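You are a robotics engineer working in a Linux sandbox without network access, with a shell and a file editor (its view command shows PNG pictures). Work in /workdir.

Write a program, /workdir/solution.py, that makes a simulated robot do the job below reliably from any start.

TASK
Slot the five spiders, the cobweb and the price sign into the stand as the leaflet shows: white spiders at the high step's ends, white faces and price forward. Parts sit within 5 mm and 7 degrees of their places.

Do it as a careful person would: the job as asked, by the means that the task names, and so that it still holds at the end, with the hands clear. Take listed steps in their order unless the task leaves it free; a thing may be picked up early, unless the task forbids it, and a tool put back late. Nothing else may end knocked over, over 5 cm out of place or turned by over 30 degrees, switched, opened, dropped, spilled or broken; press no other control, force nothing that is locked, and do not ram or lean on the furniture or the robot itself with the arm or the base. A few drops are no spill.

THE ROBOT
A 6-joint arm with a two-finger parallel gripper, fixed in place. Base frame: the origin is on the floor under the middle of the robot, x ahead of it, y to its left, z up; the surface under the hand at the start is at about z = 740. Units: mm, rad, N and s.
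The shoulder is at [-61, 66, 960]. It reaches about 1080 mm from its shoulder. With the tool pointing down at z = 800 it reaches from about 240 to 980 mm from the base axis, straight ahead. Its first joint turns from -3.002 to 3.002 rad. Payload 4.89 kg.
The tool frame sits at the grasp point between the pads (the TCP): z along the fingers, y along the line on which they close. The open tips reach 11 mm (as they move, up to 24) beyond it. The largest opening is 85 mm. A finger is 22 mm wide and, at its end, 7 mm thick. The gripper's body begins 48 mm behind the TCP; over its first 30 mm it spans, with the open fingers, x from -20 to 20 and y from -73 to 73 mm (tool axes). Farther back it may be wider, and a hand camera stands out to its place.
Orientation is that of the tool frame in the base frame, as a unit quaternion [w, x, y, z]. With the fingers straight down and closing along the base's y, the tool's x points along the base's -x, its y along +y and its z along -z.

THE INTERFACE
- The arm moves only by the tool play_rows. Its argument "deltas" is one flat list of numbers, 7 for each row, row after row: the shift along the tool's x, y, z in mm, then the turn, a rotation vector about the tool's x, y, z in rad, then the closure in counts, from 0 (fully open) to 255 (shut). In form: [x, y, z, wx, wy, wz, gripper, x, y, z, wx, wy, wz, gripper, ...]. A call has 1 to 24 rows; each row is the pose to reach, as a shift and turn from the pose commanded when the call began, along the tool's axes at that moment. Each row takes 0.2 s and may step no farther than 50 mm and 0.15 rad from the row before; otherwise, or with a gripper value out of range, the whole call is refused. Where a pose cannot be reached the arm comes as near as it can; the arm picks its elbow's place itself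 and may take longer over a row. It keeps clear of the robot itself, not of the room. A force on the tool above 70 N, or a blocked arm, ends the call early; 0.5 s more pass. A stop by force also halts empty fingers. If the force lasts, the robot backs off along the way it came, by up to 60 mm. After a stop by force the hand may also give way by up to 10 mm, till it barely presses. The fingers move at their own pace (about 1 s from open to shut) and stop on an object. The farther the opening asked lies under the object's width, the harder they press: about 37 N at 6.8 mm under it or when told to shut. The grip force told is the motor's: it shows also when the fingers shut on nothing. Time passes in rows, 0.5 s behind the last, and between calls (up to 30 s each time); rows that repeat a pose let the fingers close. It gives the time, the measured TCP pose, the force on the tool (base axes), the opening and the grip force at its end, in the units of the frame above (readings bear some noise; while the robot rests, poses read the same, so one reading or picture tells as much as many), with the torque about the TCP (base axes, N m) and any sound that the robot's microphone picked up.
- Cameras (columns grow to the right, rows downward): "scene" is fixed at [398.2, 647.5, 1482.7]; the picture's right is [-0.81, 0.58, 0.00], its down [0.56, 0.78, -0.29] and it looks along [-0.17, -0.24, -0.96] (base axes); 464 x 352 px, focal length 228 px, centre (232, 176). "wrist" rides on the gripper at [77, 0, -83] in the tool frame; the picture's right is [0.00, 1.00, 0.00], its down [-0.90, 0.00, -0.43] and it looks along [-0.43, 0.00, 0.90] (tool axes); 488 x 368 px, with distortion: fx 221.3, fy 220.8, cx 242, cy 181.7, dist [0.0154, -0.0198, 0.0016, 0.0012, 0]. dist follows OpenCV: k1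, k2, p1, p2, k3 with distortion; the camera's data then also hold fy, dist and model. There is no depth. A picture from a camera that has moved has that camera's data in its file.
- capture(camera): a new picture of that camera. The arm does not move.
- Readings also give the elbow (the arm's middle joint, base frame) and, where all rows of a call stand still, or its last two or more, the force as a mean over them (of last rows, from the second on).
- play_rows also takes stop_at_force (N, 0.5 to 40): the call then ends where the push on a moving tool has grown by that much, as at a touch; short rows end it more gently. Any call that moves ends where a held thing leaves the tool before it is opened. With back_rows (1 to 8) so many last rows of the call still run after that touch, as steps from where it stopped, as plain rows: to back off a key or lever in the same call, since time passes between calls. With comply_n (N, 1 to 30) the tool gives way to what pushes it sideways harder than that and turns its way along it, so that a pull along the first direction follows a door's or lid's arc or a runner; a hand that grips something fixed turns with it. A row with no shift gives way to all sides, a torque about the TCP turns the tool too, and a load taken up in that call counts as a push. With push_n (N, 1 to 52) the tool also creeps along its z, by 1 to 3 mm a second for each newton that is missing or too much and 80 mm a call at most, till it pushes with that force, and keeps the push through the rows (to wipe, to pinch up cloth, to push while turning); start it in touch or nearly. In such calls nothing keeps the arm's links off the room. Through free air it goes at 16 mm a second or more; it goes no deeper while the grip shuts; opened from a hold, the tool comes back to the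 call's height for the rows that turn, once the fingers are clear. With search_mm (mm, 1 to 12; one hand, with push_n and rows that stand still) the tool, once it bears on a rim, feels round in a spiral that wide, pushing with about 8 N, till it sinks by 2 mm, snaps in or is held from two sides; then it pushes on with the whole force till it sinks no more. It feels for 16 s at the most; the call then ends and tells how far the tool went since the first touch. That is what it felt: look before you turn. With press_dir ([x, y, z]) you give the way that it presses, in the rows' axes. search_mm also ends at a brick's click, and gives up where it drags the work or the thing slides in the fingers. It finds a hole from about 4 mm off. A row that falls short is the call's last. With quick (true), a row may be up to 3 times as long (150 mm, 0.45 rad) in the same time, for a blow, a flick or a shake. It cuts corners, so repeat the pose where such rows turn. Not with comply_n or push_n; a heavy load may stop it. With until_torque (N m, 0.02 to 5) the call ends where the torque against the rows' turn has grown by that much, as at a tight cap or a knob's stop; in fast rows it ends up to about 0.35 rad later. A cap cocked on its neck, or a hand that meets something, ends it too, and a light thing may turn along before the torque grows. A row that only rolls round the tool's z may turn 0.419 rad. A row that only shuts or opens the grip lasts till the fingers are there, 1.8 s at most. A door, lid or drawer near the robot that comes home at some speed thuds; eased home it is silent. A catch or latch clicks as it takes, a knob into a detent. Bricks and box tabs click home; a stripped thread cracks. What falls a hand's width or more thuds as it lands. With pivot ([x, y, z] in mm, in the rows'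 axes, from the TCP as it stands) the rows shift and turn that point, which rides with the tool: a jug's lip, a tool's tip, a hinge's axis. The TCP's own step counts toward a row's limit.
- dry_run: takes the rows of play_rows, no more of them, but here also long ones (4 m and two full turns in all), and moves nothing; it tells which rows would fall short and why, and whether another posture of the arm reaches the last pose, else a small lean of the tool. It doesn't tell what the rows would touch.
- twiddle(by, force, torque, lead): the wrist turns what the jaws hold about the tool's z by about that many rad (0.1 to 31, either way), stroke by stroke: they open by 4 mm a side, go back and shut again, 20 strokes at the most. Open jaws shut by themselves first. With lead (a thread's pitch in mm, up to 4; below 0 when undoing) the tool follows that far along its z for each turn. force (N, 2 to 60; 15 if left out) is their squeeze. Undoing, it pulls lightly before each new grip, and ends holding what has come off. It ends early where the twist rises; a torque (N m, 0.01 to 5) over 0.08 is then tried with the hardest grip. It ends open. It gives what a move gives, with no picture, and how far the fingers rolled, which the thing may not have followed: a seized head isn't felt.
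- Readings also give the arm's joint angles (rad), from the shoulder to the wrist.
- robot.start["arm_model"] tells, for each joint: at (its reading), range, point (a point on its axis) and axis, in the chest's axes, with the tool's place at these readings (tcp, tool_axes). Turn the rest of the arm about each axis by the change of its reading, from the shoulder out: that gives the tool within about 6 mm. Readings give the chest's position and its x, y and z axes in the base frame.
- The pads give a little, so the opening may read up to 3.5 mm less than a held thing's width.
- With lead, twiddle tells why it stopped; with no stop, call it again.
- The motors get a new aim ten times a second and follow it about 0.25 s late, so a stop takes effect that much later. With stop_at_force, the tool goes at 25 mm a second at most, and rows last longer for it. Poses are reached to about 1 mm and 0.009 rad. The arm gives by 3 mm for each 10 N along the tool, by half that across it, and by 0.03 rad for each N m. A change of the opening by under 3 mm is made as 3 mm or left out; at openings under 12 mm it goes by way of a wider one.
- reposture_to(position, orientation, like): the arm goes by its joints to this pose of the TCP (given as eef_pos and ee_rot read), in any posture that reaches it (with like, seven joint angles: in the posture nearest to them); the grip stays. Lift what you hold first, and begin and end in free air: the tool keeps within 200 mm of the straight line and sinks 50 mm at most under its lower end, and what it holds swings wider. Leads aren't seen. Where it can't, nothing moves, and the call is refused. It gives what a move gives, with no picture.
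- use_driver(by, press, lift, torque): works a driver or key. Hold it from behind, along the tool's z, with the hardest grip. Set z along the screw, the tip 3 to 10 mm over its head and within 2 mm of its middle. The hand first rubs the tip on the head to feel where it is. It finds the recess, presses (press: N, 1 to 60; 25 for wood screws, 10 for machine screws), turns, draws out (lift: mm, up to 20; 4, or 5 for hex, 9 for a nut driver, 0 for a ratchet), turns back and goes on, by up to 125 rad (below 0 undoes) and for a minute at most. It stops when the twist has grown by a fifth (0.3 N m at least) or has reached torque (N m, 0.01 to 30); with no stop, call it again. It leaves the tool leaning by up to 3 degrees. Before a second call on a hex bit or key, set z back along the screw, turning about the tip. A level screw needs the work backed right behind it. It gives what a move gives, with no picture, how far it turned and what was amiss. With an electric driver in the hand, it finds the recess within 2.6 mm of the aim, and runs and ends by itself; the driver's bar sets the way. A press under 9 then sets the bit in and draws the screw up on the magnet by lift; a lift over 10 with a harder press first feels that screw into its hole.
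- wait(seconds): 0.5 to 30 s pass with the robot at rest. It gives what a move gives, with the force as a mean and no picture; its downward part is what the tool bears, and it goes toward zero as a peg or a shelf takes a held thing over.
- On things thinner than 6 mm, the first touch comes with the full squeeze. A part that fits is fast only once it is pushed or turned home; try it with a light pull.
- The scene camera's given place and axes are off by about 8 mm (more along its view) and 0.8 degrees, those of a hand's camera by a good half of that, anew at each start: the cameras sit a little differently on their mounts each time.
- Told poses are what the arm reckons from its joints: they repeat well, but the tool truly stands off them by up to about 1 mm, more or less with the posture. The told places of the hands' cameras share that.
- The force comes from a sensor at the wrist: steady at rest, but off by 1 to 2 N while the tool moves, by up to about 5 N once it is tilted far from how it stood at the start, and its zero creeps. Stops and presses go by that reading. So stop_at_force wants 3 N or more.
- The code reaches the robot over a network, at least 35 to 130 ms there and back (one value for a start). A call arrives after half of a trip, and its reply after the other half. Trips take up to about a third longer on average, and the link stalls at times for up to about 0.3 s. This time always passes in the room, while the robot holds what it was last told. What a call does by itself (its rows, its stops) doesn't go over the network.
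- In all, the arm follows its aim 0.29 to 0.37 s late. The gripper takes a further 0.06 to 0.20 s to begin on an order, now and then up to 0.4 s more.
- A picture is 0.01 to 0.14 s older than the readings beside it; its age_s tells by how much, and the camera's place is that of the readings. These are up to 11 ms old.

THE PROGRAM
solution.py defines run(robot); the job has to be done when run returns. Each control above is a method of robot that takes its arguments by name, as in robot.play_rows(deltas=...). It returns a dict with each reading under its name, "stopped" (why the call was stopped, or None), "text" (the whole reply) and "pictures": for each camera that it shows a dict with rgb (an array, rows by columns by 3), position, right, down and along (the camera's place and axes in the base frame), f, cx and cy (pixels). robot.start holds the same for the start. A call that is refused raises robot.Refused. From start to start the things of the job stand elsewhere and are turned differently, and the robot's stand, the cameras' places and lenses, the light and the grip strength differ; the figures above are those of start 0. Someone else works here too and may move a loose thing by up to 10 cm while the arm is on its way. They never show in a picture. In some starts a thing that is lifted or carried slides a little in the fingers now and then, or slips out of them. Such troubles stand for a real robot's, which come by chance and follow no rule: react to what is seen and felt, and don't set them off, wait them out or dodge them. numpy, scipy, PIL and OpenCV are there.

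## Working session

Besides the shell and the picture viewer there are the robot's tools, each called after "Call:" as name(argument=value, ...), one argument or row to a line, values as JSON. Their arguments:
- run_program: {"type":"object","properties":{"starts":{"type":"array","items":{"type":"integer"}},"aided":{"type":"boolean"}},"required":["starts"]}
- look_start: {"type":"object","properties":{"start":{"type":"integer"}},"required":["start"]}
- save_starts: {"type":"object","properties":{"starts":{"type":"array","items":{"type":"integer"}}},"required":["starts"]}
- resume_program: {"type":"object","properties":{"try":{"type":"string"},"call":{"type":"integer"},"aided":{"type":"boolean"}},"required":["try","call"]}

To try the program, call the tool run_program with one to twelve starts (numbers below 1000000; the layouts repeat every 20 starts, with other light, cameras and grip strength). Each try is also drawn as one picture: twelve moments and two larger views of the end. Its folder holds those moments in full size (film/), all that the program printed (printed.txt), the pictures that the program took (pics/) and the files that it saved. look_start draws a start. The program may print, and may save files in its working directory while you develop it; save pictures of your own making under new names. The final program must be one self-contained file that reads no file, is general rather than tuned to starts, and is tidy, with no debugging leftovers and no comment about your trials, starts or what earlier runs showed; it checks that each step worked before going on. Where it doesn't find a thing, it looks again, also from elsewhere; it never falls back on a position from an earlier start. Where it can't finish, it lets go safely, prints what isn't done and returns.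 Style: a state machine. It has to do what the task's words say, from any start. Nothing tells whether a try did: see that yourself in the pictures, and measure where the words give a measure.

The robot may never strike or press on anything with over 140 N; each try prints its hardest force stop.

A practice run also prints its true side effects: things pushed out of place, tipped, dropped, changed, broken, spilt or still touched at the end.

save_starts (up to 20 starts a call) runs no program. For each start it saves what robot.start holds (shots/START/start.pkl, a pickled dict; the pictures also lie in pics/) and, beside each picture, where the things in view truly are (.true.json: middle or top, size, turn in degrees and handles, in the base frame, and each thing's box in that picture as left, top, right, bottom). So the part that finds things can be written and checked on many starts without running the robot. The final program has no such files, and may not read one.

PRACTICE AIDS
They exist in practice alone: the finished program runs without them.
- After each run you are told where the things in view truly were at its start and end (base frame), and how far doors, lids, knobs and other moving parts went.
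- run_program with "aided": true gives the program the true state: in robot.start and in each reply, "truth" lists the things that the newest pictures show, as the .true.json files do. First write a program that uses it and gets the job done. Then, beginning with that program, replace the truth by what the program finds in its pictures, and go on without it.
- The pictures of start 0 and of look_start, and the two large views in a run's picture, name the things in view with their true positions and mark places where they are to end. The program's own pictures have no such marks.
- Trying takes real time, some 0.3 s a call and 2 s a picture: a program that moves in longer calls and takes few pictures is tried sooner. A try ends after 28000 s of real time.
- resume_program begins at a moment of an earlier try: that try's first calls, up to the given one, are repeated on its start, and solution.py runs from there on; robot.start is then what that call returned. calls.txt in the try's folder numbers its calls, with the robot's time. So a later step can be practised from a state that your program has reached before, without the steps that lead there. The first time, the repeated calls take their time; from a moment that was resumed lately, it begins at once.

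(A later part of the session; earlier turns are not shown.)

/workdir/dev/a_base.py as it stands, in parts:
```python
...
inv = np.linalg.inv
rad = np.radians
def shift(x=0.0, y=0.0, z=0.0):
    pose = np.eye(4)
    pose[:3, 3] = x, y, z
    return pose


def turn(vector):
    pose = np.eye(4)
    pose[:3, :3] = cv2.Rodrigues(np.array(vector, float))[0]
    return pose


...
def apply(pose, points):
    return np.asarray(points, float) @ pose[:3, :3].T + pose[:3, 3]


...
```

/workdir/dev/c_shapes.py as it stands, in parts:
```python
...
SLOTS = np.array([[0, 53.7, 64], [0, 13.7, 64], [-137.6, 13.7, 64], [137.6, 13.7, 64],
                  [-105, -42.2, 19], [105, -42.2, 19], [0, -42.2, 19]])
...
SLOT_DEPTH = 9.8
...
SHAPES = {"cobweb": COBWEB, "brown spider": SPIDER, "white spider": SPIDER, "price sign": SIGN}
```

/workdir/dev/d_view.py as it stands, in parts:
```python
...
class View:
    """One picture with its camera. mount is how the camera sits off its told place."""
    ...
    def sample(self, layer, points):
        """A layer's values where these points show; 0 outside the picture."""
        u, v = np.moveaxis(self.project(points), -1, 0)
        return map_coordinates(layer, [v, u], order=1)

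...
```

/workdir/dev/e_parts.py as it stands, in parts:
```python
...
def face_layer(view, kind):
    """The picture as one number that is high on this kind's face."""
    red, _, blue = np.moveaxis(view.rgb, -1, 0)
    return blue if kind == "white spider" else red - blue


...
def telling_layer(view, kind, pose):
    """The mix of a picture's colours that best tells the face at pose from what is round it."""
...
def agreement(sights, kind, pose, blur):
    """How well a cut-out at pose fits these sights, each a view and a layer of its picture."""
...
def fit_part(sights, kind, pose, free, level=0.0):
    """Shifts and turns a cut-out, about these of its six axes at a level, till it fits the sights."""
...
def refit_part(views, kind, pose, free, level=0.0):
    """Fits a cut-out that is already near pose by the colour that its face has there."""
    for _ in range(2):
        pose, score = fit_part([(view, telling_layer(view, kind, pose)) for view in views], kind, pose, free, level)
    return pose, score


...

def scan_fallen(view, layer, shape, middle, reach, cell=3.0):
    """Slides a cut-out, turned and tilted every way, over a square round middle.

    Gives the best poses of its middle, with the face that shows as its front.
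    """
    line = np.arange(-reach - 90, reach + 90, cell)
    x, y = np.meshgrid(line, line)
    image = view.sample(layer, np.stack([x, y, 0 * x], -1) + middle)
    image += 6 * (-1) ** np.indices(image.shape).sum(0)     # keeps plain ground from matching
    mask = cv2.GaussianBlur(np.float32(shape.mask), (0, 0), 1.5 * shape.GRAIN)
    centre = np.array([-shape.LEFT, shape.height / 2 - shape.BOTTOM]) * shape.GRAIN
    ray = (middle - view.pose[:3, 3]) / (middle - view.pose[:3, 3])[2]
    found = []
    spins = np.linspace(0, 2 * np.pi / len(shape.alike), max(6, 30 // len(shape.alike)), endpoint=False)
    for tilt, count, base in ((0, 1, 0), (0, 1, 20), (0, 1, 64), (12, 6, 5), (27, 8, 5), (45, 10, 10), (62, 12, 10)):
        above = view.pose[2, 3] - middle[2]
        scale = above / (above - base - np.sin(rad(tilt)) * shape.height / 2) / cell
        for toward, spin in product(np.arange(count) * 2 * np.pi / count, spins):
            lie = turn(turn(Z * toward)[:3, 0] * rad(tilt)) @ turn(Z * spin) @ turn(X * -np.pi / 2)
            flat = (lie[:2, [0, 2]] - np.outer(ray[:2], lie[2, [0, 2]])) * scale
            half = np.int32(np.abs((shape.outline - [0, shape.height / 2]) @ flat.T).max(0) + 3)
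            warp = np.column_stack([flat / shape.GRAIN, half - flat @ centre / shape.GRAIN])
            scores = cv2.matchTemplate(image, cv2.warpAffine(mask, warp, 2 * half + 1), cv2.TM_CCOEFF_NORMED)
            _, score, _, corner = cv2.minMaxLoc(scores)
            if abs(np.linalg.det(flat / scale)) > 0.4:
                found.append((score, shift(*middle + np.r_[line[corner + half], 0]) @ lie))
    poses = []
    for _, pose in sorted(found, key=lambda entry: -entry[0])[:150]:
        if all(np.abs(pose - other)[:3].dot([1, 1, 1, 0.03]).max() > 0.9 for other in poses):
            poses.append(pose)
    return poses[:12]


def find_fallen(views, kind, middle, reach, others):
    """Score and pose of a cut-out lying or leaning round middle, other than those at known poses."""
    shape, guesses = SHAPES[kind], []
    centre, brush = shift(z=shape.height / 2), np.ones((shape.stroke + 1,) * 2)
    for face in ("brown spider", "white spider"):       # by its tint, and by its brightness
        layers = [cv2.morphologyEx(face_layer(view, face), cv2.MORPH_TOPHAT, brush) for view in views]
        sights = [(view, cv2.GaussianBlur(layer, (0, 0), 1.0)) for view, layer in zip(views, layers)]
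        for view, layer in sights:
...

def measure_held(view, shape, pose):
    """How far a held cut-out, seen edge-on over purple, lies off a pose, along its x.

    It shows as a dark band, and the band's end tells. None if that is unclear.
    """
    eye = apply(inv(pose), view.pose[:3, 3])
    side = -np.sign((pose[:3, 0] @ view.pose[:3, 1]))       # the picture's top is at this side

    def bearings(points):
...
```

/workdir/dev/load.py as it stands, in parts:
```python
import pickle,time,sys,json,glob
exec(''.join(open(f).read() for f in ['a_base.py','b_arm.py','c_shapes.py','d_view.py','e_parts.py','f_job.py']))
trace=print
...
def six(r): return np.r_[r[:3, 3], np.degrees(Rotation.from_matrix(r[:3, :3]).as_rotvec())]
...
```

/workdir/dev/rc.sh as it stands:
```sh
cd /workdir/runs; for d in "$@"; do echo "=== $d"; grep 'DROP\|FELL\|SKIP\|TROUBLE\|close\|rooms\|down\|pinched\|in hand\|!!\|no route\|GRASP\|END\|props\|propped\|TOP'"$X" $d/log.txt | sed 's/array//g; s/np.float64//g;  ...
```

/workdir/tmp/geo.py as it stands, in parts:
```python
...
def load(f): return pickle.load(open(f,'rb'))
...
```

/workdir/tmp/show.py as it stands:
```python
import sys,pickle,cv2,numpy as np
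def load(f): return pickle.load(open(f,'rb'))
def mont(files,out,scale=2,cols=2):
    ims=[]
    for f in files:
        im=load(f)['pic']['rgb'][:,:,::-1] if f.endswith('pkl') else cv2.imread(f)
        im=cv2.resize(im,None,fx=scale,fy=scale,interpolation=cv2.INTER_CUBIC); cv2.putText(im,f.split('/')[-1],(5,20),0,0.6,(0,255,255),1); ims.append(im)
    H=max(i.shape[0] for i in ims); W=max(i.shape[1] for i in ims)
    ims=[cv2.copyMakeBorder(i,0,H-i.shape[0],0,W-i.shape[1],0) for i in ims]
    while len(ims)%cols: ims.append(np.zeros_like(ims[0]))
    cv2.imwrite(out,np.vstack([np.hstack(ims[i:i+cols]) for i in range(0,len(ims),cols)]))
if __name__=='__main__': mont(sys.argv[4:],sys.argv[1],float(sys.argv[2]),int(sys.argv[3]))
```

Call:
run_program(
  starts=[1,4,5,7],
  aided=true,
)

```text
start 1: the program ran to its end; ended at 790 s after 754 calls; force stops 0; side effects: none; picture: runs/028_start1/film.png
truly, at the start (base frame, mm): stepped display stand middle [389.0, 326.0, 772.0], turned 128.0 degrees; brown display spider middle [120.0, 530.0, 803.0], turned -44.0 degrees; brown display spider middle [599.0, 53.0, 803.0], turned -60.0 degrees; brown display spider middle [702.0, 114.0, 803.0], turned -60.0 degrees; white display spider middle [161.0, 573.0, 803.0], turned -44.0 degrees; white display spider middle [651.0, 84.0, 803.0], turned -60.0 degrees; cobweb cutout middle [202.0, 614.0, 836.0], turned -44.0 degrees; price sign middle [547.0, 23.0, 782.0], turned -60.0 degrees; spider leaflet middle [588.0, 496.0, 873.0], turned -52.0 degrees; spider and cobweb board middle [141.0, 551.0, 751.0], turned -44.0 degrees
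truly, at the end (base frame, mm): stepped display stand middle [389.0, 326.0, 772.0], turned 128.0 degrees; brown display spider middle [120.0, 530.0, 803.0], turned -44.0 degrees; brown display spider middle [599.0, 53.0, 803.0], turned -60.0 degrees; white display spider middle [161.0, 573.0, 803.0], turned -44.0 degrees; white display spider middle [651.0, 84.0, 803.0], turned -60.0 degrees; cobweb cutout middle [303.0, 257.0, 782.0], turned -52.0 degrees; price sign middle [547.0, 23.0, 782.0], turned -60.0 degrees; spider and price board middle [625.0, 69.0, 751.0], turned -60.0 degrees; spider leaflet middle [588.0, 496.0, 873.0], turned -52.0 degrees
carry: injected
prop_up: the arm fell short
prop_up: the arm fell short
prop_up: the arm fell short
size_up: too many tries to pick the cut-out up
Not done: no cobweb is in slot 1.

start 4: the program ran to its end; ended at 558 s after 324 calls; force stops 0; side effects: none; picture: runs/028_start4/film.png
truly, at the start (base frame, mm): stepped display stand middle [395.0, 449.0, 772.0], turned -43.0 degrees; brown display spider middle [54.0, 630.0, 803.0], turned -46.0 degrees; brown display spider middle [532.0, 124.0, 803.0], turned -60.0 degrees; brown display spider middle [635.0, 185.0, 803.0], turned -60.0 degrees; white display spider middle [97.0, 671.0, 803.0], turned -46.0 degrees; white display spider middle [583.0, 154.0, 803.0], turned -60.0 degrees; cobweb cutout middle [139.0, 711.0, 836.0], turned -46.0 degrees; price sign middle [480.0, 93.0, 782.0], turned -60.0 degrees; spider leaflet middle [590.0, 656.0, 873.0], turned -35.0 degrees; spider and price board middle [557.0, 139.0, 751.0], turned -60.0 degrees; orange t-shirt middle [784.0, 345.0, 772.0], its own corners (two of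 the hem, then the upper outer ends) [[731.0, 285.0, 741.0], [776.0, 343.0, 741.0], [888.0, 310.0, 741.0], [691.0, 360.0, 741.0]], the middle of its top edge [859.0, 388.0, 745.0], 21% lying open
truly, at the end (base frame, mm): stepped display stand middle [395.0, 449.0, 772.0], turned -43.0 degrees; brown display spider middle [54.0, 630.0, 803.0], turned -46.0 degrees; brown display spider middle [532.0, 124.0, 803.0], turned -60.0 degrees; brown display spider middle [635.0, 185.0, 803.0], turned -60.0 degrees; white display spider middle [97.0, 671.0, 803.0], turned -46.0 degrees; white display spider middle [583.0, 154.0, 803.0], turned -60.0 degrees; cobweb cutout middle [434.0, 347.0, 783.0], turned -43.0 degrees; price sign middle [480.0, 93.0, 782.0], turned -60.0 degrees; spider and price board middle [557.0, 139.0, 751.0], turned -60.0 degrees; spider leaflet middle [590.0, 656.0, 873.0], turned -35.0 degrees; orange t-shirt middle [784.0, 345.0, 772.0], its own corners (two of the hem, then the upper outer ends) [[731.0, 285.0, 741.0], [776.0, 343.0, 741.0], [888.0, 310.0, 741.0], [691.0, 360.0, 741.0]], the middle of its top edge [859.0, 388.0, 745.0], 21% lying open
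carry: injected
search: too many tries to find what was dropped
All seven cut-outs are in their slots.

start 5: the program ran to its end; ended at 205 s after 142 calls; force stops 0; side effects: none; picture: runs/028_start5/film.png
truly, at the start (base frame, mm): stepped display stand middle [331.0, 401.0, 772.0], turned -146.0 degrees; brown display spider middle [6.0, 639.0, 803.0], turned -44.0 degrees; brown display spider middle [448.0, 202.0, 803.0], turned -51.0 degrees; brown display spider middle [541.0, 278.0, 803.0], turned -51.0 degrees; white display spider middle [48.0, 682.0, 803.0], turned -44.0 degrees; white display spider middle [494.0, 240.0, 803.0], turned -51.0 degrees; cobweb cutout middle [88.0, 723.0, 836.0], turned -44.0 degrees; price sign middle [401.0, 165.0, 782.0], turned -51.0 degrees; spider and cobweb board middle [27.0, 660.0, 751.0], turned -44.0 degrees; dust cap middle [-53.0, 880.0, 760.0], turned -45.0 degrees; spacer ring middle [-103.0, 930.0, 764.0], turned -45.0 degrees; focus lens middle [-7.0, 926.0, 763.0], turned -45.0 degrees; lens parts board middle [-32.0, 951.0, 751.0], turned -45.0 degrees; seal ring middle [-57.0, 976.0, 763.0], turned -45.0 degrees
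truly, at the end (base frame, mm): stepped display stand middle [331.0, 401.0, 772.0], turned -146.0 degrees; brown display spider middle [6.0, 639.0, 803.0], turned -44.0 degrees; brown display spider middle [448.0, 202.0, 803.0], turned -51.0 degrees; brown display spider middle [541.0, 278.0, 803.0], turned -51.0 degrees; white display spider middle [47.0, 680.0, 803.0], turned -44.0 degrees; white display spider middle [494.0, 240.0, 803.0], turned -51.0 degrees; cobweb cutout middle [55.0, 696.0, 829.0], turned -44.0 degrees; price sign middle [401.0, 165.0, 782.0], turned -51.0 degrees; focus lens middle [-7.0, 926.0, 763.0], turned -45.0 degrees; air nozzle middle [39.0, 972.0, 775.0], turned -45.0 degrees; spider and cobweb board middle [27.0, 660.0, 751.0], turned -44.0 degrees; lens parts board middle [-32.0, 951.0, 751.0], turned -45.0 degrees; spacer ring middle [-103.0, 930.0, 764.0], turned -45.0 degrees; lens tube middle [-11.0, 1022.0, 775.0], turned -45.0 degrees; spider leaflet middle [504.0, 766.0, 873.0], turned -36.0 degrees
carry: injected
search: the arm fell short
back_off: the arm fell short
back_off: the arm fell short
back_off: the arm fell short
Not done: no cobweb is in slot 1.

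start 7: the program ran to its end; ended at 495 s after 390 calls; force stops 0; side effects: none; picture: runs/028_start7/film.png
truly, at the start (base frame, mm): stepped display stand middle [410.0, 505.0, 772.0], turned 102.0 degrees; brown display spider middle [158.0, 706.0, 803.0], turned -40.0 degrees; brown display spider middle [621.0, 185.0, 803.0], turned -47.0 degrees; brown display spider middle [708.0, 267.0, 803.0], turned -47.0 degrees; white display spider middle [196.0, 752.0, 803.0], turned -40.0 degrees; white display spider middle [665.0, 226.0, 803.0], turned -47.0 degrees; cobweb cutout middle [233.0, 797.0, 836.0], turned -40.0 degrees; price sign middle [578.0, 144.0, 782.0], turned -47.0 degrees
truly, at the end (base frame, mm): stepped display stand middle [410.0, 505.0, 772.0], turned 102.0 degrees; brown display spider middle [158.0, 706.0, 803.0], turned -40.0 degrees; brown display spider middle [621.0, 185.0, 803.0], turned -47.0 degrees; brown display spider middle [708.0, 267.0, 803.0], turned -47.0 degrees; white display spider middle [196.0, 752.0, 803.0], turned -40.0 degrees; white display spider middle [665.0, 226.0, 803.0], turned -47.0 degrees; cobweb cutout middle [294.0, 866.0, 749.0], turned -41.0 degrees; price sign middle [578.0, 144.0, 782.0], turned -47.0 degrees; spider and cobweb board middle [177.0, 729.0, 751.0], turned -40.0 degrees; focus lens middle [134.0, 926.0, 763.0], turned -45.0 degrees; air nozzle middle [180.0, 972.0, 775.0], turned -45.0 degrees; dust cap middle [88.0, 880.0, 760.0], turned -45.0 degrees; lens parts board middle [110.0, 951.0, 751.0], turned -45.0 degrees; seal ring middle [85.0, 976.0, 763.0], turned -45.0 degrees; lens tube middle [131.0, 1022.0, 775.0], turned -45.0 degrees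; spider leaflet middle [650.0, 752.0, 873.0], turned -52.0 degrees
carry: injected
search: too many tries to find what was dropped
All seven cut-outs are in their slots.
```

```bash
cd /workdir; for s in 1 4; do W=200 sh dev/rc.sh 028_start$s | head -24; done;  grep -h '!!' runs/028_start1/log.txt runs/028_start5/log.txt | sed 's/| ee_rot.*joint angles/ j/; s/| elbow[^|]*|//; s/| joints allow.*//' | cut -c1-260 | sed -n '1p;4,5p'; W=200 sh dev/rc.sh 028_start7 | head -12
```

```text
=== 028_start1
DROP cobweb carry 73.2 moved [ 1.38 1.36 84.97]
 FELL 0.91 (([268.64, 682.49, 748.96]), ([ 5.09, 95.09])) [([270.0, 683.0, 749.0], -48.0, 5)] from [202.72 616.17 753.26]
 close 0.94 [ 0.21 1.34 0.11 0.47 0.01 -0.03] tilt [ 4.62 94.62] middle [268.83 682.36 748.29]
 top rooms [-82, -82, -83, -83, -84, -84, -84, -84, -85, -85, -77, -77, -78, -78, -79, -79, -79, -79, -79, -79, -77, -77, -78, -78, -79, -79, -79, -79, -79, -79]
 rooms [38, 14, 38, 8, 33]
 props [ -7. 20. 7. 20. -17. 20.]
 props [ 10. 20. 10. 20. 10. -11.]
 down True [ 0.13 -4.76 -0.05 0.05 0.16 0.04] [-90. -75. 0.] [ 0.3 -0.1 -0.4]
 pinched 0.0 12.5 [ 0.4 -0.6 0.6]
 FELL 0.91 (([268.72, 682.41, 748.96]), ([ 5.03, 95.03])) [([270.0, 683.0, 749.0], -48.0, 5)] from [202.72 616.17 753.26]
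 close 0.93 [ 0.2 1.22 0.17 0.41 -0. 0.06] tilt [ 4.61 94.61] middle [268.94 682.35 748.32]
 top rooms [-82, -82, -83, -83, -84, -84, -84, -84, -85, -85, -77, -77, -78, -78, -79, -79, -79, -79, -79, -79, -77, -77, -78, -78, -79, -79, -79, -79, -79, -79]
 rooms [38, 14, 38, 8, 33]
 props [ -7. 20. 7. 20. -17. 20.]
 props [ -5. 20. 10. 20. -16. 20.]
 down True [ 0.11 -0.81 0.44 -0.11 0.04 0.02] [90. 60. 0.] [ 0.5 -0.4 -0.5]
 pinched 36.1 20.3 [ 0.1 -1. 1. ]
 props [ -4. 20. 10. 20. -17. 20.]
 !! clock: 263.1 | eef_pos: [254.0, 218.9, 770.4] | ee_rot: [0.035, -0.331, 0.943, 0.009] | wrist_force: [0.1, 0.3, 0.9] | torque: [-0.06, 0.03, -0.02] | finger_gap: 36.1 | gripper_force: 19.0 | joint
TROUBLE prop_up the arm fell short
 props [ -4. 20. 10. 20. -17. 20.]
 !! clock: 276.1 | eef_pos: [254.4, 219.1, 769.7] | ee_rot: [0.036, -0.331, 0.943, 0.01] | wrist_force: [-0.2, -0.2, 1.0] | torque: [0.03, 0.0, 0.02] | finger_gap: 36.1 | gripper_force: 19.6 | joint a
TROUBLE prop_up the arm fell short
=== 028_start4
DROP cobweb carry 72.7 moved [ -1.17 -3.62 120.65]
 FELL 0.92 (([231.57, 717.97, 749.63]), ([ 6.13, 93.24])) [([233.0, 718.0, 750.0], -106.0, 6)] from [140.17 712.58 753.36]
 close 0.94 [-0.06 0.76 0.1 0.39 0.05 0.1 ] tilt [ 5.85 92.85] middle [231.64 717.92 749.43]
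 top rooms [-75, -75, -76, -76, -77, -77, -77, -77, -77, -77, -67, -67, -67, -67, -66, -66, -66, -66, -66, -66, -88, -88, -89, -89, -90, -90, -91, -91, -91, -91]
 rooms [17, 17, 10, 10, 10]
 props [ 20. -10. 20. -16. 20. 1.]
 down True [-0.39 -4.98 0.21 -0.2 0.2 0.23] [90. 75. 0.] [-0.5 0.7 2. ]
 pinched 0.0 35.3 [-0.6 -0.5 1. ]
 FELL 0.93 (([231.56, 717.91, 749.57]), ([ 5.98, 93.12])) [([233.0, 718.0, 750.0], -106.0, 6)] from [140.17 712.58 753.36]
 close 0.94 [-0.04 0.41 0.02 0.27 0.01 0.05] tilt [ 5.79 92.86] middle [231.58 717.93 749.55]
 top rooms [-75, -75, -76, -76, -77, -77, -77, -77, -77, -77, -67, -67, -67, -67, -66, -66, -66, -66, -66, -66, -87, -87, -89, -89, -90, -90, -90, -90, -91, -91]
 rooms [17, 17, 10, 10, 10]
 props [ 1. 10. -13. 10. 20. 10.]
 down True [-0.53 -4.56 0.2 -0.02 -0.15 -0. ] [-90. -75. 0.] [0.1 0.8 1.9]
 pinched 0.0 34.1 [-0.7 -0.3 1.1]
 FELL 0.94 (([231.5 , 717.95, 749.67]), ([ 6.05, 93.18])) [([233.0, 718.0, 750.0], -106.0, 6)] from [140.17 712.58 753.36]
 close 0.93 [-0.05 0.47 0.16 0.35 0.04 -0.03] tilt [ 5.89 92.82] middle [231.65 717.9 749.71]
 top rooms [-75, -75, -76, -76, -76, -76, -77, -77, -77, -77, -67, -67, -66, -66, -66, -66, -66, -66, -66, -66, -88, -88, -89, -89, -90, -90, -91, -91, -91, -91]
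 rooms [17, 17, 10, 10, 10]
 props [ 20. -9. 20. -16. 20. 5.]
 down True [-0.68 -2.26 0.23 -0.06 0.02 0.18] [90. 60. 0.] [-1.1 -0.7 1.5]
 pinched 0.0 27.8 [-1.7 -1. 1.4]
 FELL 0.93 (([232.41, 716.07, 749.72]), ([ 6.06, 92.66])) [([234.0, 716.0, 750.0], -113.0, 6)] from [140.17 712.58 753.36]
  !! clock: 263.1 | eef_pos: [254.0, 218.9, 770.4]  j: [0.353, 0.093, 0.0, 2.786, 2.948, 1.553, -0.321]  out of reach, approached as far as the arm can: row 18 (row 18: the arm would meet the robot's body; short by 3.0 mm and 0.0 rad) 
  !! clock: 201.1 | eef_pos: [80.1, 809.6, 905.9]  j: [1.386, 1.306, 0.0, 0.019, 0.969, 1.59, -0.065]  out of reach, approached as far as the arm can: row 1 (row 1: joint 3 at its end (1 is at the shoulder); short by 3.0 mm and 0.122 rad) 
  !! clock: 202.5 | eef_pos: [80.1, 807.3, 920.0]  j: [1.384, 1.286, 0.0, 0.019, 0.955, 1.588, -0.065]  out of reach, approached as far as the arm can: row 4 (row 4: joint 3 at its end (1 is at the shoulder); short by 6.0 mm and 0.0 rad) 
=== 028_start7
DROP cobweb carry 76.4 moved [-4.1 -3.17 72.71]
 FELL 0.93 (([293.48, 864.76, 749.12]), ([ 5.34, 95.33])) [([294.0, 866.0, 749.0], -41.0, 5)] from [234.21 797.62 753.19]
 close 0.92 [-0.01 1.47 0.33 0.46 -0.01 0.07] tilt [ 4.88 94.88] middle [293.63 864.96 748.28]
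 top rooms [-84, -84, -85, -85, -86, -86, -86, -86, -87, -87, -78, -78, -79, -79, -79, -79, -80, -80, -80, -80, -79, -79, -79, -79, -80, -80, -80, -80, -81, -81]
 rooms [14, 10, 14, 5, 17]
 props [19. 29. 7. 29. 29. 20.]
 down True [-0.45 -4.9 0.74 0.11 -0.1 -0.32] [90. 75. 0.] [-0.4 1.4 0.3]
 pinched 0.0 27.2 [0.3 0.4 1.5]
 FELL 0.93 (([293.68, 864.94, 748.52]), ([ 5.13, 95.12])) [([294.0, 866.0, 749.0], -41.0, 5)] from [234.21 797.62 753.19]
 close 0.92 [ 0.05 0.58 -0.09 0.23 -0. 0.11] tilt [ 4.89 94.89] middle [293.64 864.82 748.28]
 top rooms [-84, -84, -85, -85, -86, -86, -86, -86, -87, -87, -78, -78, -79, -79, -80, -80, -80, -80, -80, -80, -78, -78, -79, -79, -80, -80, -80, -80, -81, -81]
```

```bash
cd /workdir/runs; for s in 1 4 7; do grep -A1 'pinched' 028_start$s/log.txt | tr '\n' ' ' | sed 's/  */ /g; s/\[[-0-9. ]*\]//g'; echo; done; grep 'down' 028_start[47]/log.txt | sed 's/  */ /g' | cut -c1-100; grep -B3 'propped' 028_start1/log.txt | cut -c1-170; grep 'close\|top rooms\|TOP' 028_start1/log.txt | tail -4 | sed 's/  */ /g'
```

```text
 pinched 0.0 12.5  [v017] -- pinched 36.1 20.3  [v025] -- pinched 40.0 21.2  [v033] -- pinched 40.0 20.7  [v045] -- pinched 0.0 11.3  [v057] -- pinched 36.1 20.4  [v065] -- pinched 40.0 20.5  [v070] 
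 pinched 0.0 35.3  [v017] -- pinched 0.0 34.1  [v025] -- pinched 0.0 27.8  [v033] -- pinched 36.0 43.6  [v041] -- pinched 36.0 43.0  [v053] 
 pinched 0.0 27.2  [v017] -- pinched 0.0 29.7  [v025] -- pinched 0.0 30.0  [v033] -- pinched 0.0 28.0  [v041] -- pinched 0.0 29.7  [v049] 
028_start4/log.txt: down True [-0.39 -4.98 0.21 -0.2 0.2 0.23] [90. 75. 0.] [-0.5 0.7 2. ]
028_start4/log.txt: down True [-0.53 -4.56 0.2 -0.02 -0.15 -0. ] [-90. -75. 0.] [0.1 0.8 1.9]
028_start4/log.txt: down True [-0.68 -2.26 0.23 -0.06 0.02 0.18] [90. 60. 0.] [-1.1 -0.7 1.5]
028_start4/log.txt: down False [ 0.01 0.42 -0.29 -0.07 -0.07 -0.09] [-90. -60. 0.] [-1.4 -1.1 2.1]
028_start4/log.txt: down False [ 0.17 0.68 -0.1 0.29 -0.17 -0.04] [-90. -60. 0.] [ 0.2 -0.8 0.3]
028_start7/log.txt: down True [-0.45 -4.9 0.74 0.11 -0.1 -0.32] [90. 75. 0.] [-0.4 1.4 0.3]
028_start7/log.txt: down True [ 0.13 -5.15 0.48 0.15 0.29 -0.03] [-90. -75. 0.] [-0.5 0.5 1. ]
028_start7/log.txt: down True [ 0.5 -4.83 0.36 -0.21 -0.11 0.21] [90. 75. 0.] [-0.4 1. 0.2]
028_start7/log.txt: down True [-0.1 -5.04 -0.2 -0.02 0.16 0.12] [-90. -75. 0.] [-0.7 1.4 0.6]
028_start7/log.txt: down True [-0.36 -4.94 0.56 -0.11 0.13 0.07] [90. 75. 0.] [-0.4 1.1 0.6]
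> prop_up 0 t 290.8 call 276
  props [ -4.  20.  10.  20. -17.  20.]
  [v029]
  propped [ 0.06  0.5   0.41  0.04 -0.22  0.02] [0.5 0.1 1.3] T [1.  0.2 0.5] yaw -0.4 tilt 33 h 93.0
--
> prop_up 0 t 346.3 call 336
  props [ -4.  20.  10.  20. -16.  20.]
  [v034]
  propped [ 0.07  2.48 -0.64  0.41 -0.18  0.02] [ 0.  -0.3  0. ] T [1.6 0.7 1.1] yaw -0.4 tilt 33 h 92.0
--
> prop_up 0 t 463.5 call 448
  props [ -3.  20.  10.  20. -16.  20.]
  [v046]
  propped [ 0.15  1.71 -0.72 -0.34  0.04  0.21] [-0.6  0.   0.6] T [0.8 2.7 0.5] yaw -0.4 tilt 31 h 89.0
--
> prop_up 0 t 665.5 call 652
  props [ -5.  20.  10.  20. -16.  20.]
  [v066]
  propped [-0.21  1.51 -0.94 -0.09 -0.09 -0.1 ] [-0.1  0.   0.5] T [1.  0.2 0.5] yaw -0.4 tilt 34 h 93.0
--
> prop_up 0 t 725.0 call 713
  props [ -4.  20.  10.  20. -16.  20.]
  [v071]
  propped [ 0.21  2.17 -1.05  0.13 -0.01  0.16] [-0.4  0.   0.3] T [-0.4  1.  -0.2] yaw -0.4 tilt 32 h 91.0
 top rooms [-76, -76, -76, -76, -76, -76, -76, -76, -76, -76, -76, -76, -76, -76, -76, -76, -76, -76, -76, -76, -76, -76, -76, -76, -76, -76, -76, -76, -76, -76]
 close 0.55 [ 0.01 -2.91 -8.78 -1.03 0.09 0.28] tilt [32.97 57.03] middle [306.38 260.09 783.92]
 top rooms [0, 0, 0, 0, 0, 0, 0, 0, 0, 0, 0, 0, 0, 0, 0, 0, 0, 0, 0, 0, 0, 0, 0, 0, 0, 0, 0, 0, 0, 0]
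 close 0.23 [ 2.7 6.62 5.37 4.39 -2. -1.26] tilt [38.43 51.66] middle [315.94 268.13 790.2 ]
```

```bash
cd /workdir/runs; python ../tmp/show.py /workdir/tmp/a.png 1.0 3 028_start7/v016.pkl 028_start7/v017.pkl 028_start1/v025.pkl 028_start1/v029.pkl 028_start1/v030.pkl 028_start1/v072.pkl 028_start4/v041.pkl 028_start4/v042.pkl 028_start1/v035.pkl; grep -A12 'pinched 36.0 43.6' 028_start4/log.txt | cut -c1-170; grep 'close\|FELL\|DROP' 028_start1/log.txt | sed 's/array//g; s/  */ /g' | cut -c1-170
```

```text
  pinched 36.0 43.6 [-1.1 -1.5  2.1]
  [v041]
> prop_up 0 t 381.7 call 228
  props [ -1.  10. -13.  10.  20.  10.]
  [v042]
  propped [-0.23  1.27 -0.88  0.14  0.15 -0.01] [-0.3 -0.1  1.1] T [-0.6  0.8  1.2] yaw -0.5 tilt 34 h 95.0
> size_up 0 t 410.0 call 241
  [v043]
  [v044]
  [v045]
  close 0.26 [-2.97 -2.28  3.19  0.65  1.81  3.5 ] tilt [34.86 55.43] middle [442.53 355.04 792.1 ]
> search 0 t 433.9 call 255
  [v046]
DROP cobweb carry 73.2 moved [ 1.38 1.36 84.97]
 FELL 0.91 (([268.64, 682.49, 748.96]), ([ 5.09, 95.09])) [([270.0, 683.0, 749.0], -48.0, 5)] from [202.72 616.17 753.26]
 close 0.94 [ 0.21 1.34 0.11 0.47 0.01 -0.03] tilt [ 4.62 94.62] middle [268.83 682.36 748.29]
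 FELL 0.91 (([268.72, 682.41, 748.96]), ([ 5.03, 95.03])) [([270.0, 683.0, 749.0], -48.0, 5)] from [202.72 616.17 753.26]
 close 0.93 [ 0.2 1.22 0.17 0.41 -0. 0.06] tilt [ 4.61 94.61] middle [268.94 682.35 748.32]
 close 0.61 [-0.08 -2.88 -8.62 -1.07 0.08 0.17] tilt [32.93 57.07] middle [306.46 260.29 783.93]
 close 0.21 [-3.96 4.86 3.71 -2.45 2.26 -2.22] tilt [31.58 58.43] middle [318.22 270.44 782.75]
 FELL 0.86 (([305.93, 259.94, 783.65]), ([32., 58.])) [([306.0, 260.0, 784.0], -52.0, 32)] from [202.72 616.17 753.26]
 close 0.87 [ 0.17 0.27 0.01 0.05 -0.03 -0.05] tilt [32.06 57.94] middle [306.09 259.91 783.49]
 close 0.21 [-2.54 3.03 3.36 -3.32 1.82 -0.41] tilt [30.68 59.33] middle [318.19 269.47 782.96]
 FELL 0.86 (([305.66, 258.89, 783.68]), ([31.81, 58.19])) [([306.0, 259.0, 784.0], -52.0, 32)] from [202.72 616.17 753.26]
 close 0.87 [ 0.12 0.55 -0.24 -0.02 0. 0.04] tilt [31.79 58.21] middle [305.81 258.85 783.06]
 FELL 0.91 (([206.89, 259.35, 741.47]), ([ 0.97, 89.06])) [([208.0, 260.0, 741.0], -57.0, 0)] from [202.72 616.17 753.26]
 close 0.89 [ 0.28 -0.53 -0.01 -0.97 -0.1 -0.17] tilt [ 0.08 90.03] middle [206.95 259.23 740.59]
 close 0.55 [ 0.01 -2.91 -8.78 -1.03 0.09 0.28] tilt [32.97 57.03] middle [306.38 260.09 783.92]
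 close 0.23 [ 2.7 6.62 5.37 4.39 -2. -1.26] tilt [38.43 51.66] middle [315.94 268.13 790.2 ]
 FELL 0.86 (([302.43, 256.62, 782.32]), ([30.8, 59.2])) [([303.0, 257.0, 782.0], -52.0, 30)] from [202.72 616.17 753.26]
```

View /workdir/tmp/a.png

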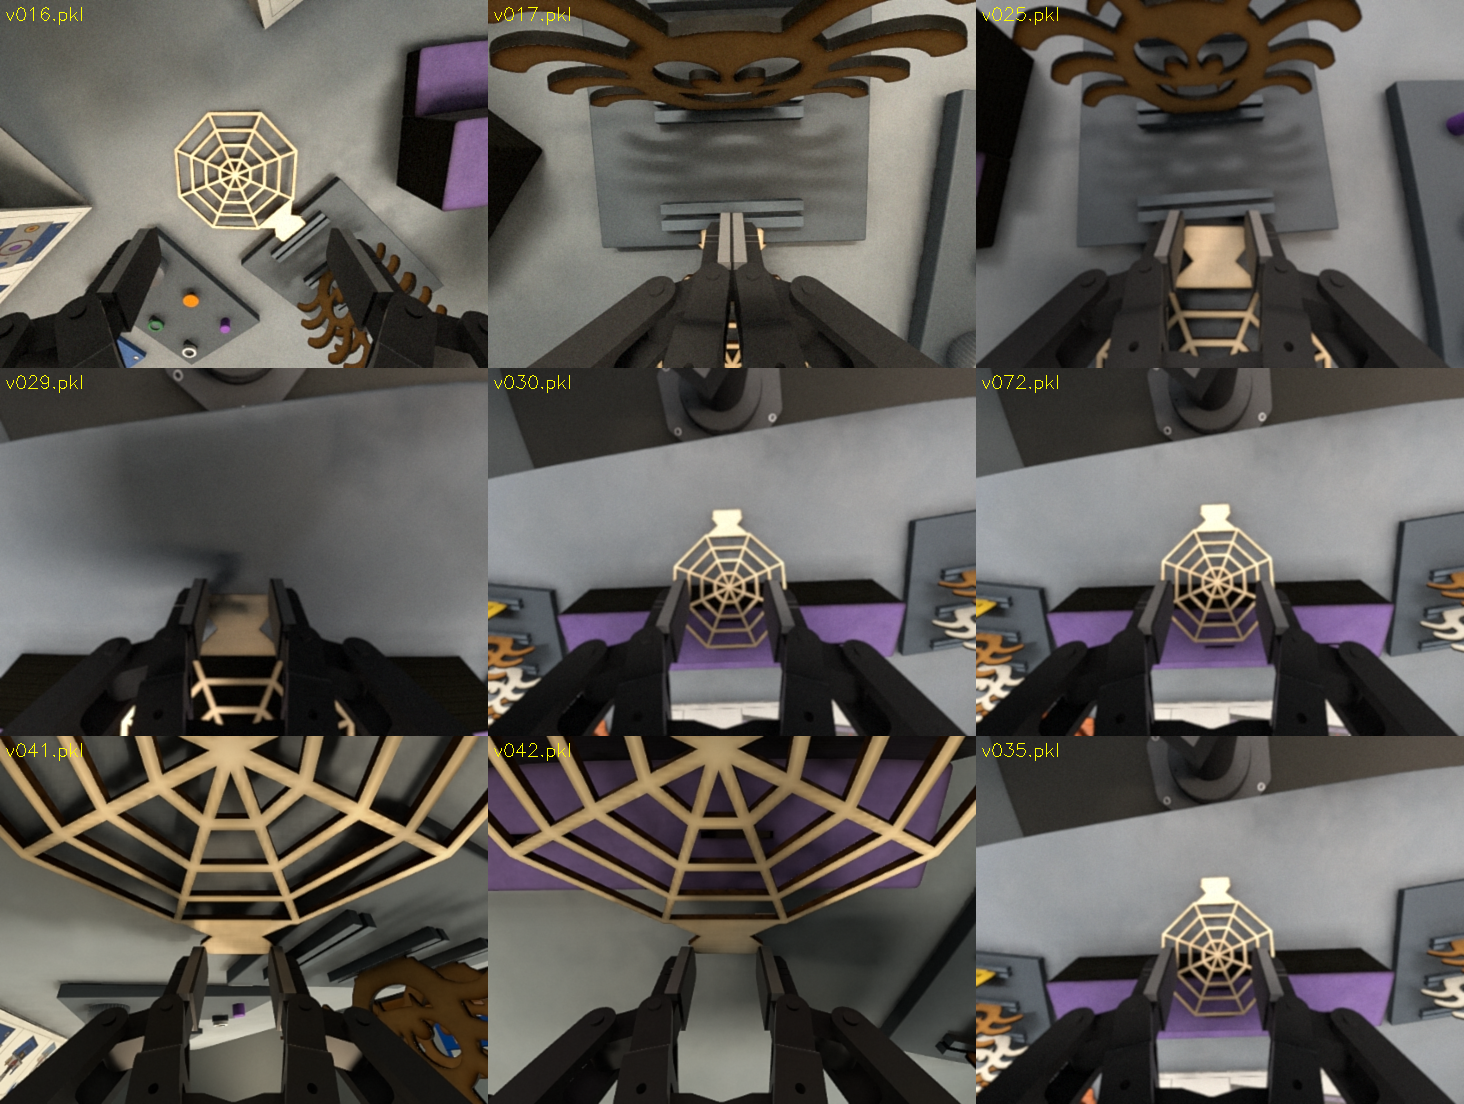

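```bash
cd /workdir/runs; sed -n '/DROP/,$p' 028_start5/log.txt | sed 's/array//g; s/  */ /g' | cut -c1-200 | head -30; python ../tmp/show.py /workdir/tmp/a.png 1.0 3 028_start5/v01[0-5].pkl
```

```text
DROP cobweb carry 70.9 moved [-2.17 5.1 96.65]
> search 0 t 70.9 call 50
 [v010]
 parts []
 [v011]
 [v012]
 [v013]
 cand 0.27 0.24 [-29.12 765.14 772.7 ] 32.0
 cand 0.27 0.21 [ 18.31 731.06 793.63] 50.0
 cand 0.26 0.2 [ 20.63 718.3 812.76] 6.0
 cand 0.24 0.19 [ 22.06 712.9 839.17] 61.0
 cand 0.22 0.21 [ 21.39 716.26 798.37] 64.0
 cand 0.22 0.24 [-30.05 761.58 766.84] 39.0
 cand 0.22 0.22 [ 21.55 717.14 814.54] 32.0
 cand 0.21 0.19 [ 31.4 730.83 741.93] 19.0
 cand 0.2 0.2 [ 33.98 725.3 754.3 ] 44.0
 cand 0.2 0.2 [ 53.29 722.63 756.42] 56.0
 FELL 0.24 (([-29.12, 765.14, 772.7 ]), ([ 31.91, 108.43])) [([55.0, 696.0, 829.0], -44.0, 124)] from [ 89.97 725.15 753.43]
 [v014]
 [v015]
 [v016]
 cand 0.3 0.25 [346.72 804.68 783.48] 34.0
 cand 0.28 0.19 [349.6 815.04 781.82] 4.0
 cand 0.27 0.22 [357.96 785.84 774.71] 52.0
 cand 0.26 0.19 [333.3 803.97 788.83] 52.0
 cand 0.26 0.23 [345.58 803.21 790.86] 73.0
 cand 0.25 0.16 [349.66 797.36 778.68] 56.0
 cand 0.25 0.18 [334.23 838.47 755.04] 46.0
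 cand 0.25 0.28 [326.82 854.43 798.2 ] 70.0
 cand 0.24 0.28 [325.2 851.35 781.04] 29.0
```

View /workdir/tmp/a.png

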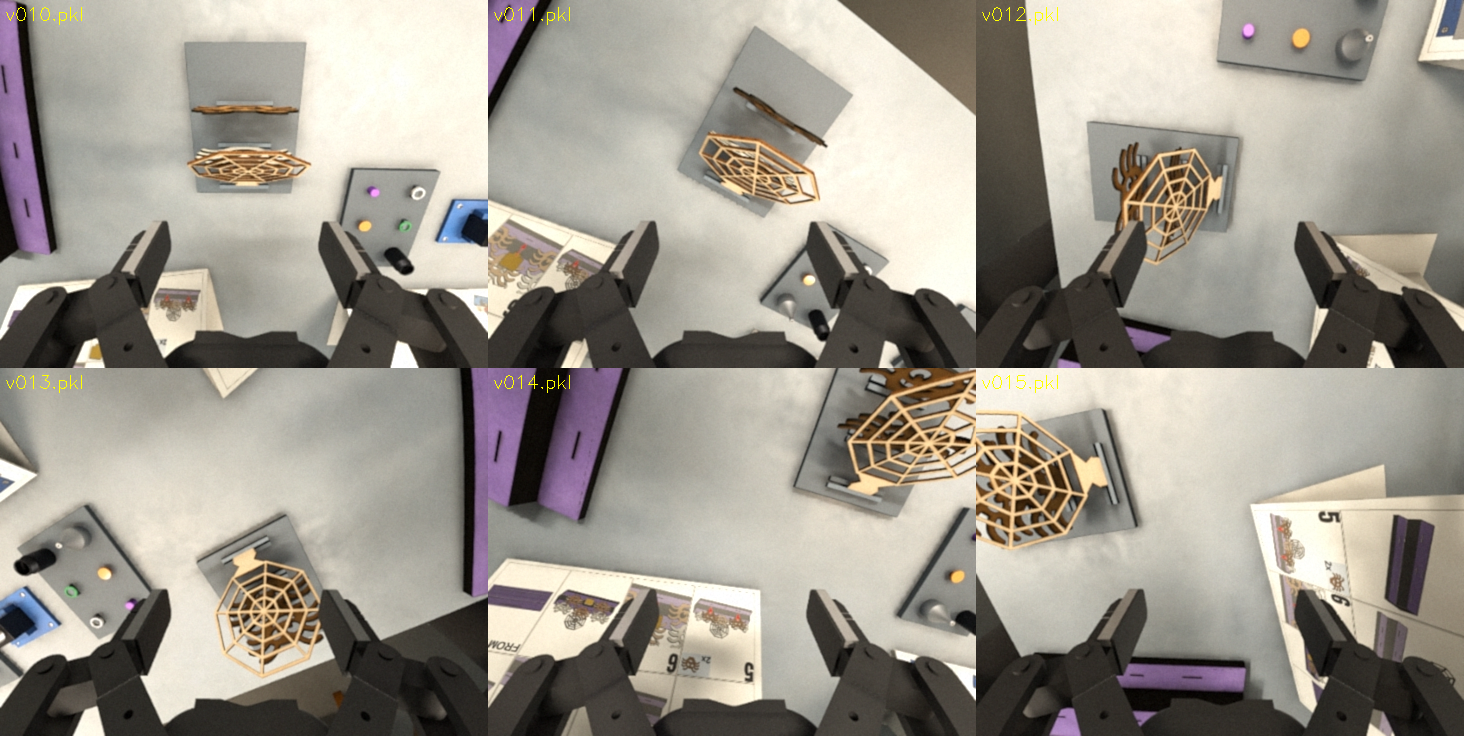

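```bash
cd /workdir/dev; cat t_fall.py; python - <<'E'
import pickle,glob,re,os,numpy as np
# collect search triples from logs: three views right before cand/FELL lines
cases=[]
for log in sorted(glob.glob('../runs/02[4-9]_start*/log.txt')):
    d=os.path.dirname(log); vs=[]; seen=set()
    for line in open(log):
        m=re.match(r'\s+\[v(\d+)\]',line)
        if m: vs.append(int(m.group(1)))
        if line.startswith('> search'): first=True; vs=[]
        if 'FELL' in line and first:
            first=False
            fs=[d+'/v%03d.pkl'%n for n in vs[1:]]
            x=pickle.load(open(fs[0],'rb'))
            K={'brown display spider':'brown spider','white display spider':'white spider','cobweb cutout':'cobweb','price sign':'price sign'}
            ts=[t for f in fs for t in pickle.load(open(f,'rb'))['truth'] or [] if K.get(t['name'])==x['kind'] and t['tilt'] not in range(86,95)]
            if not ts: continue
            key=tuple(np.round(np.array(ts[0]['centre'])/20))
            if key in seen: continue
            seen.add(key); cases.append((fs,x['kind'],ts[0])); print(fs[0],len(fs),x['kind'],ts[0]['centre'],ts[0]['tilt'],line.split()[1])
pickle.dump(cases,open('fallen.pkl','wb'))
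E
nproc
```

```text
exec(open('load.py').read())
for run,vs,kind,mid in (('021_start16',(10,11),'cobweb',(200,650)),('024_start0',(24,25),'brown spider',(330,470)),('024_start2',(20,21),'brown spider',(117,786))):
    D=[pickle.load(open(f'../runs/{run}/v{n:03d}.pkl','rb')) for n in vs]
    V=[View(d['pic'],d['mount']) for d in D if not d['holding']]
    t=time.time(); s,p=find_fallen(V,kind,np.r_[mid,740.5],150,[]); print(run,len(V),s,time.time()-t)
    print([(t['centre'],t['yaw'],t['tilt']) for t in D[-1]['truth'] if KIND.get(t['name'])==kind], np.degrees(yaw_of(p)))
../runs/024_start0/v023.pkl 3 brown spider [349.0, 476.0, 801.0] 53 [([349.0,
../runs/024_start2/v019.pkl 3 brown spider [137.0, 809.0, 798.0] 50 [([137.0,
../runs/025_start1/v013.pkl 3 cobweb [152.0, 738.0, 770.0] 28 0.75
../runs/025_start1/v020.pkl 3 cobweb [152.0, 742.0, 771.0] 28 0.9
../runs/025_start1/v041.pkl 3 cobweb [161.0, 766.0, 772.0] 30 0.9
../runs/025_start1/v049.pkl 3 brown spider [283.0, 414.0, 806.0] 180 0.98
../runs/026_start1/v005.pkl 3 cobweb [152.0, 738.0, 770.0] 28 0.89
../runs/027_start1/v006.pkl 3 brown spider [333.0, 317.0, 806.0] 0 0.98
../runs/027_start1/v025.pkl 3 white spider [613.0, 75.0, 797.0] 123 0.89
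../runs/027_start1/v036.pkl 3 white spider [201.0, 612.0, 763.0] 0 0.97
../runs/028_start1/v011.pkl 3 cobweb [270.0, 683.0, 749.0] 5 0.91
../runs/028_start1/v039.pkl 3 cobweb [306.0, 260.0, 784.0] 32 0.86
../runs/028_start1/v059.pkl 3 cobweb [208.0, 260.0, 741.0] 0 0.91
../runs/028_start4/v011.pkl 3 cobweb [233.0, 718.0, 750.0] 6 0.92
../runs/028_start4/v047.pkl 3 cobweb [432.0, 344.0, 782.0] 30 0.94
../runs/028_start5/v011.pkl 3 cobweb [55.0, 696.0, 829.0] 124 0.24
../runs/028_start7/v011.pkl 3 cobweb [294.0, 866.0, 749.0] 5 0.93
2
```

```bash
cd /workdir/dev; python - <<'E'
s=open('e_parts.py').read()
i=s.index('def scan_fallen'); j=s.index('def measure_held')
new='''def scan_fallen(view, layer, shape, middle, reach, cell=3.0):
    """Slides a cut-out over planes of every tilt and depth round middle, turned every way in them.

    Gives the best poses, with the face that shows as its front.
    """
    line = np.arange(-reach - 200, reach + 200, 2.0)
    ground = view.sample(layer, np.stack([*np.meshgrid(line, line), np.zeros((len(line),) * 2)], -1) + middle)
    eye = view.pose[:3, 3] - middle
    onto_ground = np.array([[eye[2], 0, line[0] - eye[0], -line[0] * eye[2]],
                            [0, eye[2], line[0] - eye[1], -line[0] * eye[2]], [0, 0, -2, 2 * eye[2]]])
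    mask = cv2.GaussianBlur(np.float32(shape.mask), (0, 0), 1.7 * shape.GRAIN)
    hub = np.array([-shape.LEFT, shape.hub - shape.BOTTOM]) * shape.GRAIN
    half, faces = int(67 / cell), []
    for spin in np.linspace(0, 2 * np.pi / len(shape.alike), max(6, 24 // len(shape.alike)), endpoint=False):
        flat = turn(Y * spin)[:3:2, :3:2] / cell / shape.GRAIN
        faces.append((spin, cv2.warpAffine(mask, np.column_stack([flat, half - flat @ hub]), (2 * half + 1,) * 2)))
    planes = [(0, 0, 0, height, reach) for height in (2, 12, 22, 43, 65)]
    planes += [(10, toward, 0, height, reach) for toward in range(0, 360, 60) for height in (12, 30)]
    for tilt, count in ((21, 10), (32, 12), (42, 16), (51, 18), (59, 20), (67, 24)):
        slope, pitch = np.sin(rad(tilt)), 1.1 * shape.stroke ** 0.5 * 4
        planes += product([tilt], np.arange(count) * 360 / count, np.arange(-reach, reach, pitch / slope),
                          [12 + 0.9 * shape.hub * slope], [15 + 15 / slope])
    found = []
    for tilt, toward, out, height, strip in planes:
        plane = turn(Z * rad(toward)) @ shift(0, out, height) @ turn(X * rad(tilt - 90))
        if apply(inv(plane), eye)[1] > -0.3 * np.linalg.norm(eye - plane[:3, 3]):
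            continue
        size = np.int32([reach / cell + half, strip / cell + half])
        cells = (plane @ shift(-size[0] * cell, 0, -size[1] * cell))[:, [0, 2, 3]] * [cell, cell, 1]
        image = cv2.warpPerspective(ground, onto_ground @ cells, 2 * size + 1, flags=cv2.WARP_INVERSE_MAP + 1)
        image += 6 * (-1) ** np.indices(image.shape).sum(0)     # keeps plain ground from matching
        for spin, face in faces:
            _, score, _, corner = cv2.minMaxLoc(cv2.matchTemplate(image, face, cv2.TM_CCOEFF_NORMED))
            found.append((score, plane, (corner + half - size) * cell if 0 else (np.add(corner, half) - size) * cell, spin))
    poses = []
    for _, plane, (x, z), spin in sorted(found, key=lambda entry: -entry[0])[:100]:
        pose = shift(*middle) @ plane @ shift(x, 0, z) @ turn(Y * spin) @ shift(z=-shape.hub)
        if all(np.abs(pose - other)[:3].dot([1, 1, 1, 0.05]).max() > 0.6 for other in poses):
            poses.append(pose)
    return poses[:20]


def find_fallen(views, kind, middle, reach, others):
    """Score and pose of a cut-out lying or leaning round middle, other than those at known poses."""
    shape, guesses = SHAPES[kind], []
    hub, brush = shift(z=shape.hub), np.ones((shape.stroke + 1,) * 2)
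    for face in ("brown spider", "white spider"):       # by its tint, and by its brightness
        layers = [cv2.morphologyEx(face_layer(view, face), cv2.MORPH_TOPHAT, brush) for view in views]
        sights = [(view, cv2.GaussianBlur(layer, (0, 0), 1.0)) for view, layer in zip(views, layers)]
        for view, layer in sights:
            for pose in scan_fallen(view, layer, shape, middle, reach):
                ray = (pose @ hub - view.pose)[:3, 3]
                poses = [shift(*ray * share) @ pose for share in np.arange(-0.12, 0.13, 0.015)]
                scores = [agreement(sights, kind, pose, 3.0) for pose in poses]
                guesses.append((max(scores), sights, poses[np.argmax(scores)]))
    best = 0.0, None
    for first, sights, pose in sorted(guesses, key=lambda guess: -guess[0])[:10]:
        pose, _ = fit_part(sights, kind, pose, range(6), shape.hub)
        sights = [(view, telling_layer(view, kind, pose)) for view in views]
        pose = max((pose @ alike for alike in shape.alike), key=lambda pose: agreement(sights, kind, pose, 3.0))
        pose, score = refit_part(views, kind, pose, range(6), shape.hub)
        trace('    cand', round(first, 2), round(score, 2), (pose @ hub)[:3, 3], np.degrees(np.arccos(-pose[2, 1])).round())  #D
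        if score > best[0] and all(np.linalg.norm(((pose - other) @ hub)[:3, 3]) > 15 for other in others):
            best = score, pose
        if best[0] > 0.8:
            break
    return best


'''.replace("(corner + half - size) * cell if 0 else ","")
open('/workdir/tmp/e_parts_old.py','w').write(s)
open('e_parts.py','w').write(s[:i]+new+s[j:])
E
cat > t_fall.py <<'E'
exec(open('load.py').read())
log=[]; trace=lambda *a: log.append(a)
cases=pickle.load(open('fallen.pkl','rb'))
for i in [int(a) for a in sys.argv[1:]] or range(len(cases)):
    fs,kind,t=cases[i]; D=[pickle.load(open(f,'rb')) for f in fs]; log.clear()
    V=[View(d['pic'],d['mount']) for d in D]
    others=[p for k,p in D[0]['loose']]+[D[0]['stand']@shift(*SLOTS[s]-Z*SLOT_DEPTH) for s in D[0]['placed']]
    t0=time.time(); s,p=find_fallen(V,kind,np.r_[t['centre'][0]+45,t['centre'][1]-30,740.5],130,others)
    print(i,kind,t['tilt'],'score %.2f'%s,'err',(apply(p,Z*SHAPES[kind].height/2)-t['centre']).round(1),'tilt %.0f'%np.degrees(np.arccos(-p[2,1])),'%.0fs'%(time.time()-t0),[(round(float(l[1]),2),round(float(l[2]),2)) for l in log][:4],flush=True)
E
python t_fall.py 15 2 0 10
```

```text
15 cobweb 124 score 0.28 err [-11.3  81.4  15. ] tilt 56 52s [(0.32, 0.26), (0.31, 0.28), (0.31, 0.28), (0.3, 0.28)]
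2 cobweb 28 score 0.75 err [-0.5 -0.5  1. ] tilt 28 48s [(0.35, 0.75), (0.34, 0.3), (0.33, 0.24), (0.33, 0.3)]
0 brown spider 53 score 0.83 err [-0.9 -0.5 -0.5] tilt 53 32s [(0.67, 0.83)]
10 cobweb 5 score 0.91 err [-1.4 -0.5 -0. ] tilt 5 21s [(0.37, 0.91)]
```

```bash
cd /workdir/dev; cat > t_f2.py <<'E'
exec(open('load.py').read())
cases=pickle.load(open('fallen.pkl','rb'))
fs,kind,t=cases[15]; D=[pickle.load(open(f,'rb')) for f in fs]; V=[View(d['pic'],d['mount']) for d in D]
rows=[]
for face in ("brown spider","white spider"):
    L=[cv2.morphologyEx(face_layer(v,face),cv2.MORPH_TOPHAT,np.ones((9,9))) for v in V]
    rows.append(np.hstack([np.clip(l*2.5,0,255) for l in L]))
    S=[(v,cv2.GaussianBlur(l,(0,0),1.0)) for v,l in zip(V,L)]
    for yaw in (-44,136):
      for tilt in (34,-34):
        p=shift(*t['centre'])@turn(Z*rad(yaw))@turn(X*rad(tilt))@shift(z=-82.5)
        q,s=fit_part(S,kind,p,range(6),98); q2,s2=refit_part(V,kind,q,range(6),98)
        print(face,yaw,tilt,round(agreement(S,kind,p,3.0),2),round(s,2),round(s2,2),[round(agreement([x],kind,q,3.0),2) for x in S],six(inv(p)@q2))
cv2.imwrite('/workdir/tmp/a.png',np.vstack(rows))
E
python t_f2.py
```

```text
brown spider -44 34 0.28 0.4 0.85 [np.float64(0.29), np.float64(0.38), np.float64(0.42)] [ 0.14  2.24 -0.14 -0.47  0.02 -0.25]
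brown spider -44 -34 0.16 0.2 0.25 [np.float64(0.31), np.float64(0.2), np.float64(0.07)] [-7.16  8.74 -0.75  8.72  5.26 -9.42]
brown spider 136 34 0.12 0.17 0.21 [np.float64(0.29), np.float64(0.26), np.float64(0.09)] [13.59  2.33  9.29 -0.13 -5.89  8.89]
brown spider 136 -34 0.36 0.43 0.87 [np.float64(0.29), np.float64(0.38), np.float64(0.42)] [-0.1   0.83 -0.07  0.54 -0.03 -0.24]
white spider -44 34 0.12 0.36 0.86 [np.float64(0.41), np.float64(0.38), np.float64(0.22)] [ 0.18  2.35 -0.1  -0.48  0.01 -0.22]
white spider -44 -34 0.14 0.2 0.23 [np.float64(0.26), np.float64(0.26), np.float64(0.17)] [-13.     7.48  10.01   3.92   5.08   8.2 ]
white spider 136 34 0.14 0.16 0.23 [np.float64(0.14), np.float64(0.16), np.float64(0.3)] [  0.99   0.53   2.97   0.7   -1.91 -19.31]
white spider 136 -34 0.29 0.34 0.87 [np.float64(0.4), np.float64(0.38), np.float64(0.22)] [-0.11  0.75 -0.06  0.54 -0.03 -0.24][ WARN:0@18.022] global loadsave.cpp:1063 imwrite_ Unsupported depth image for selected encoder is fallbacked to CV_8U.
```

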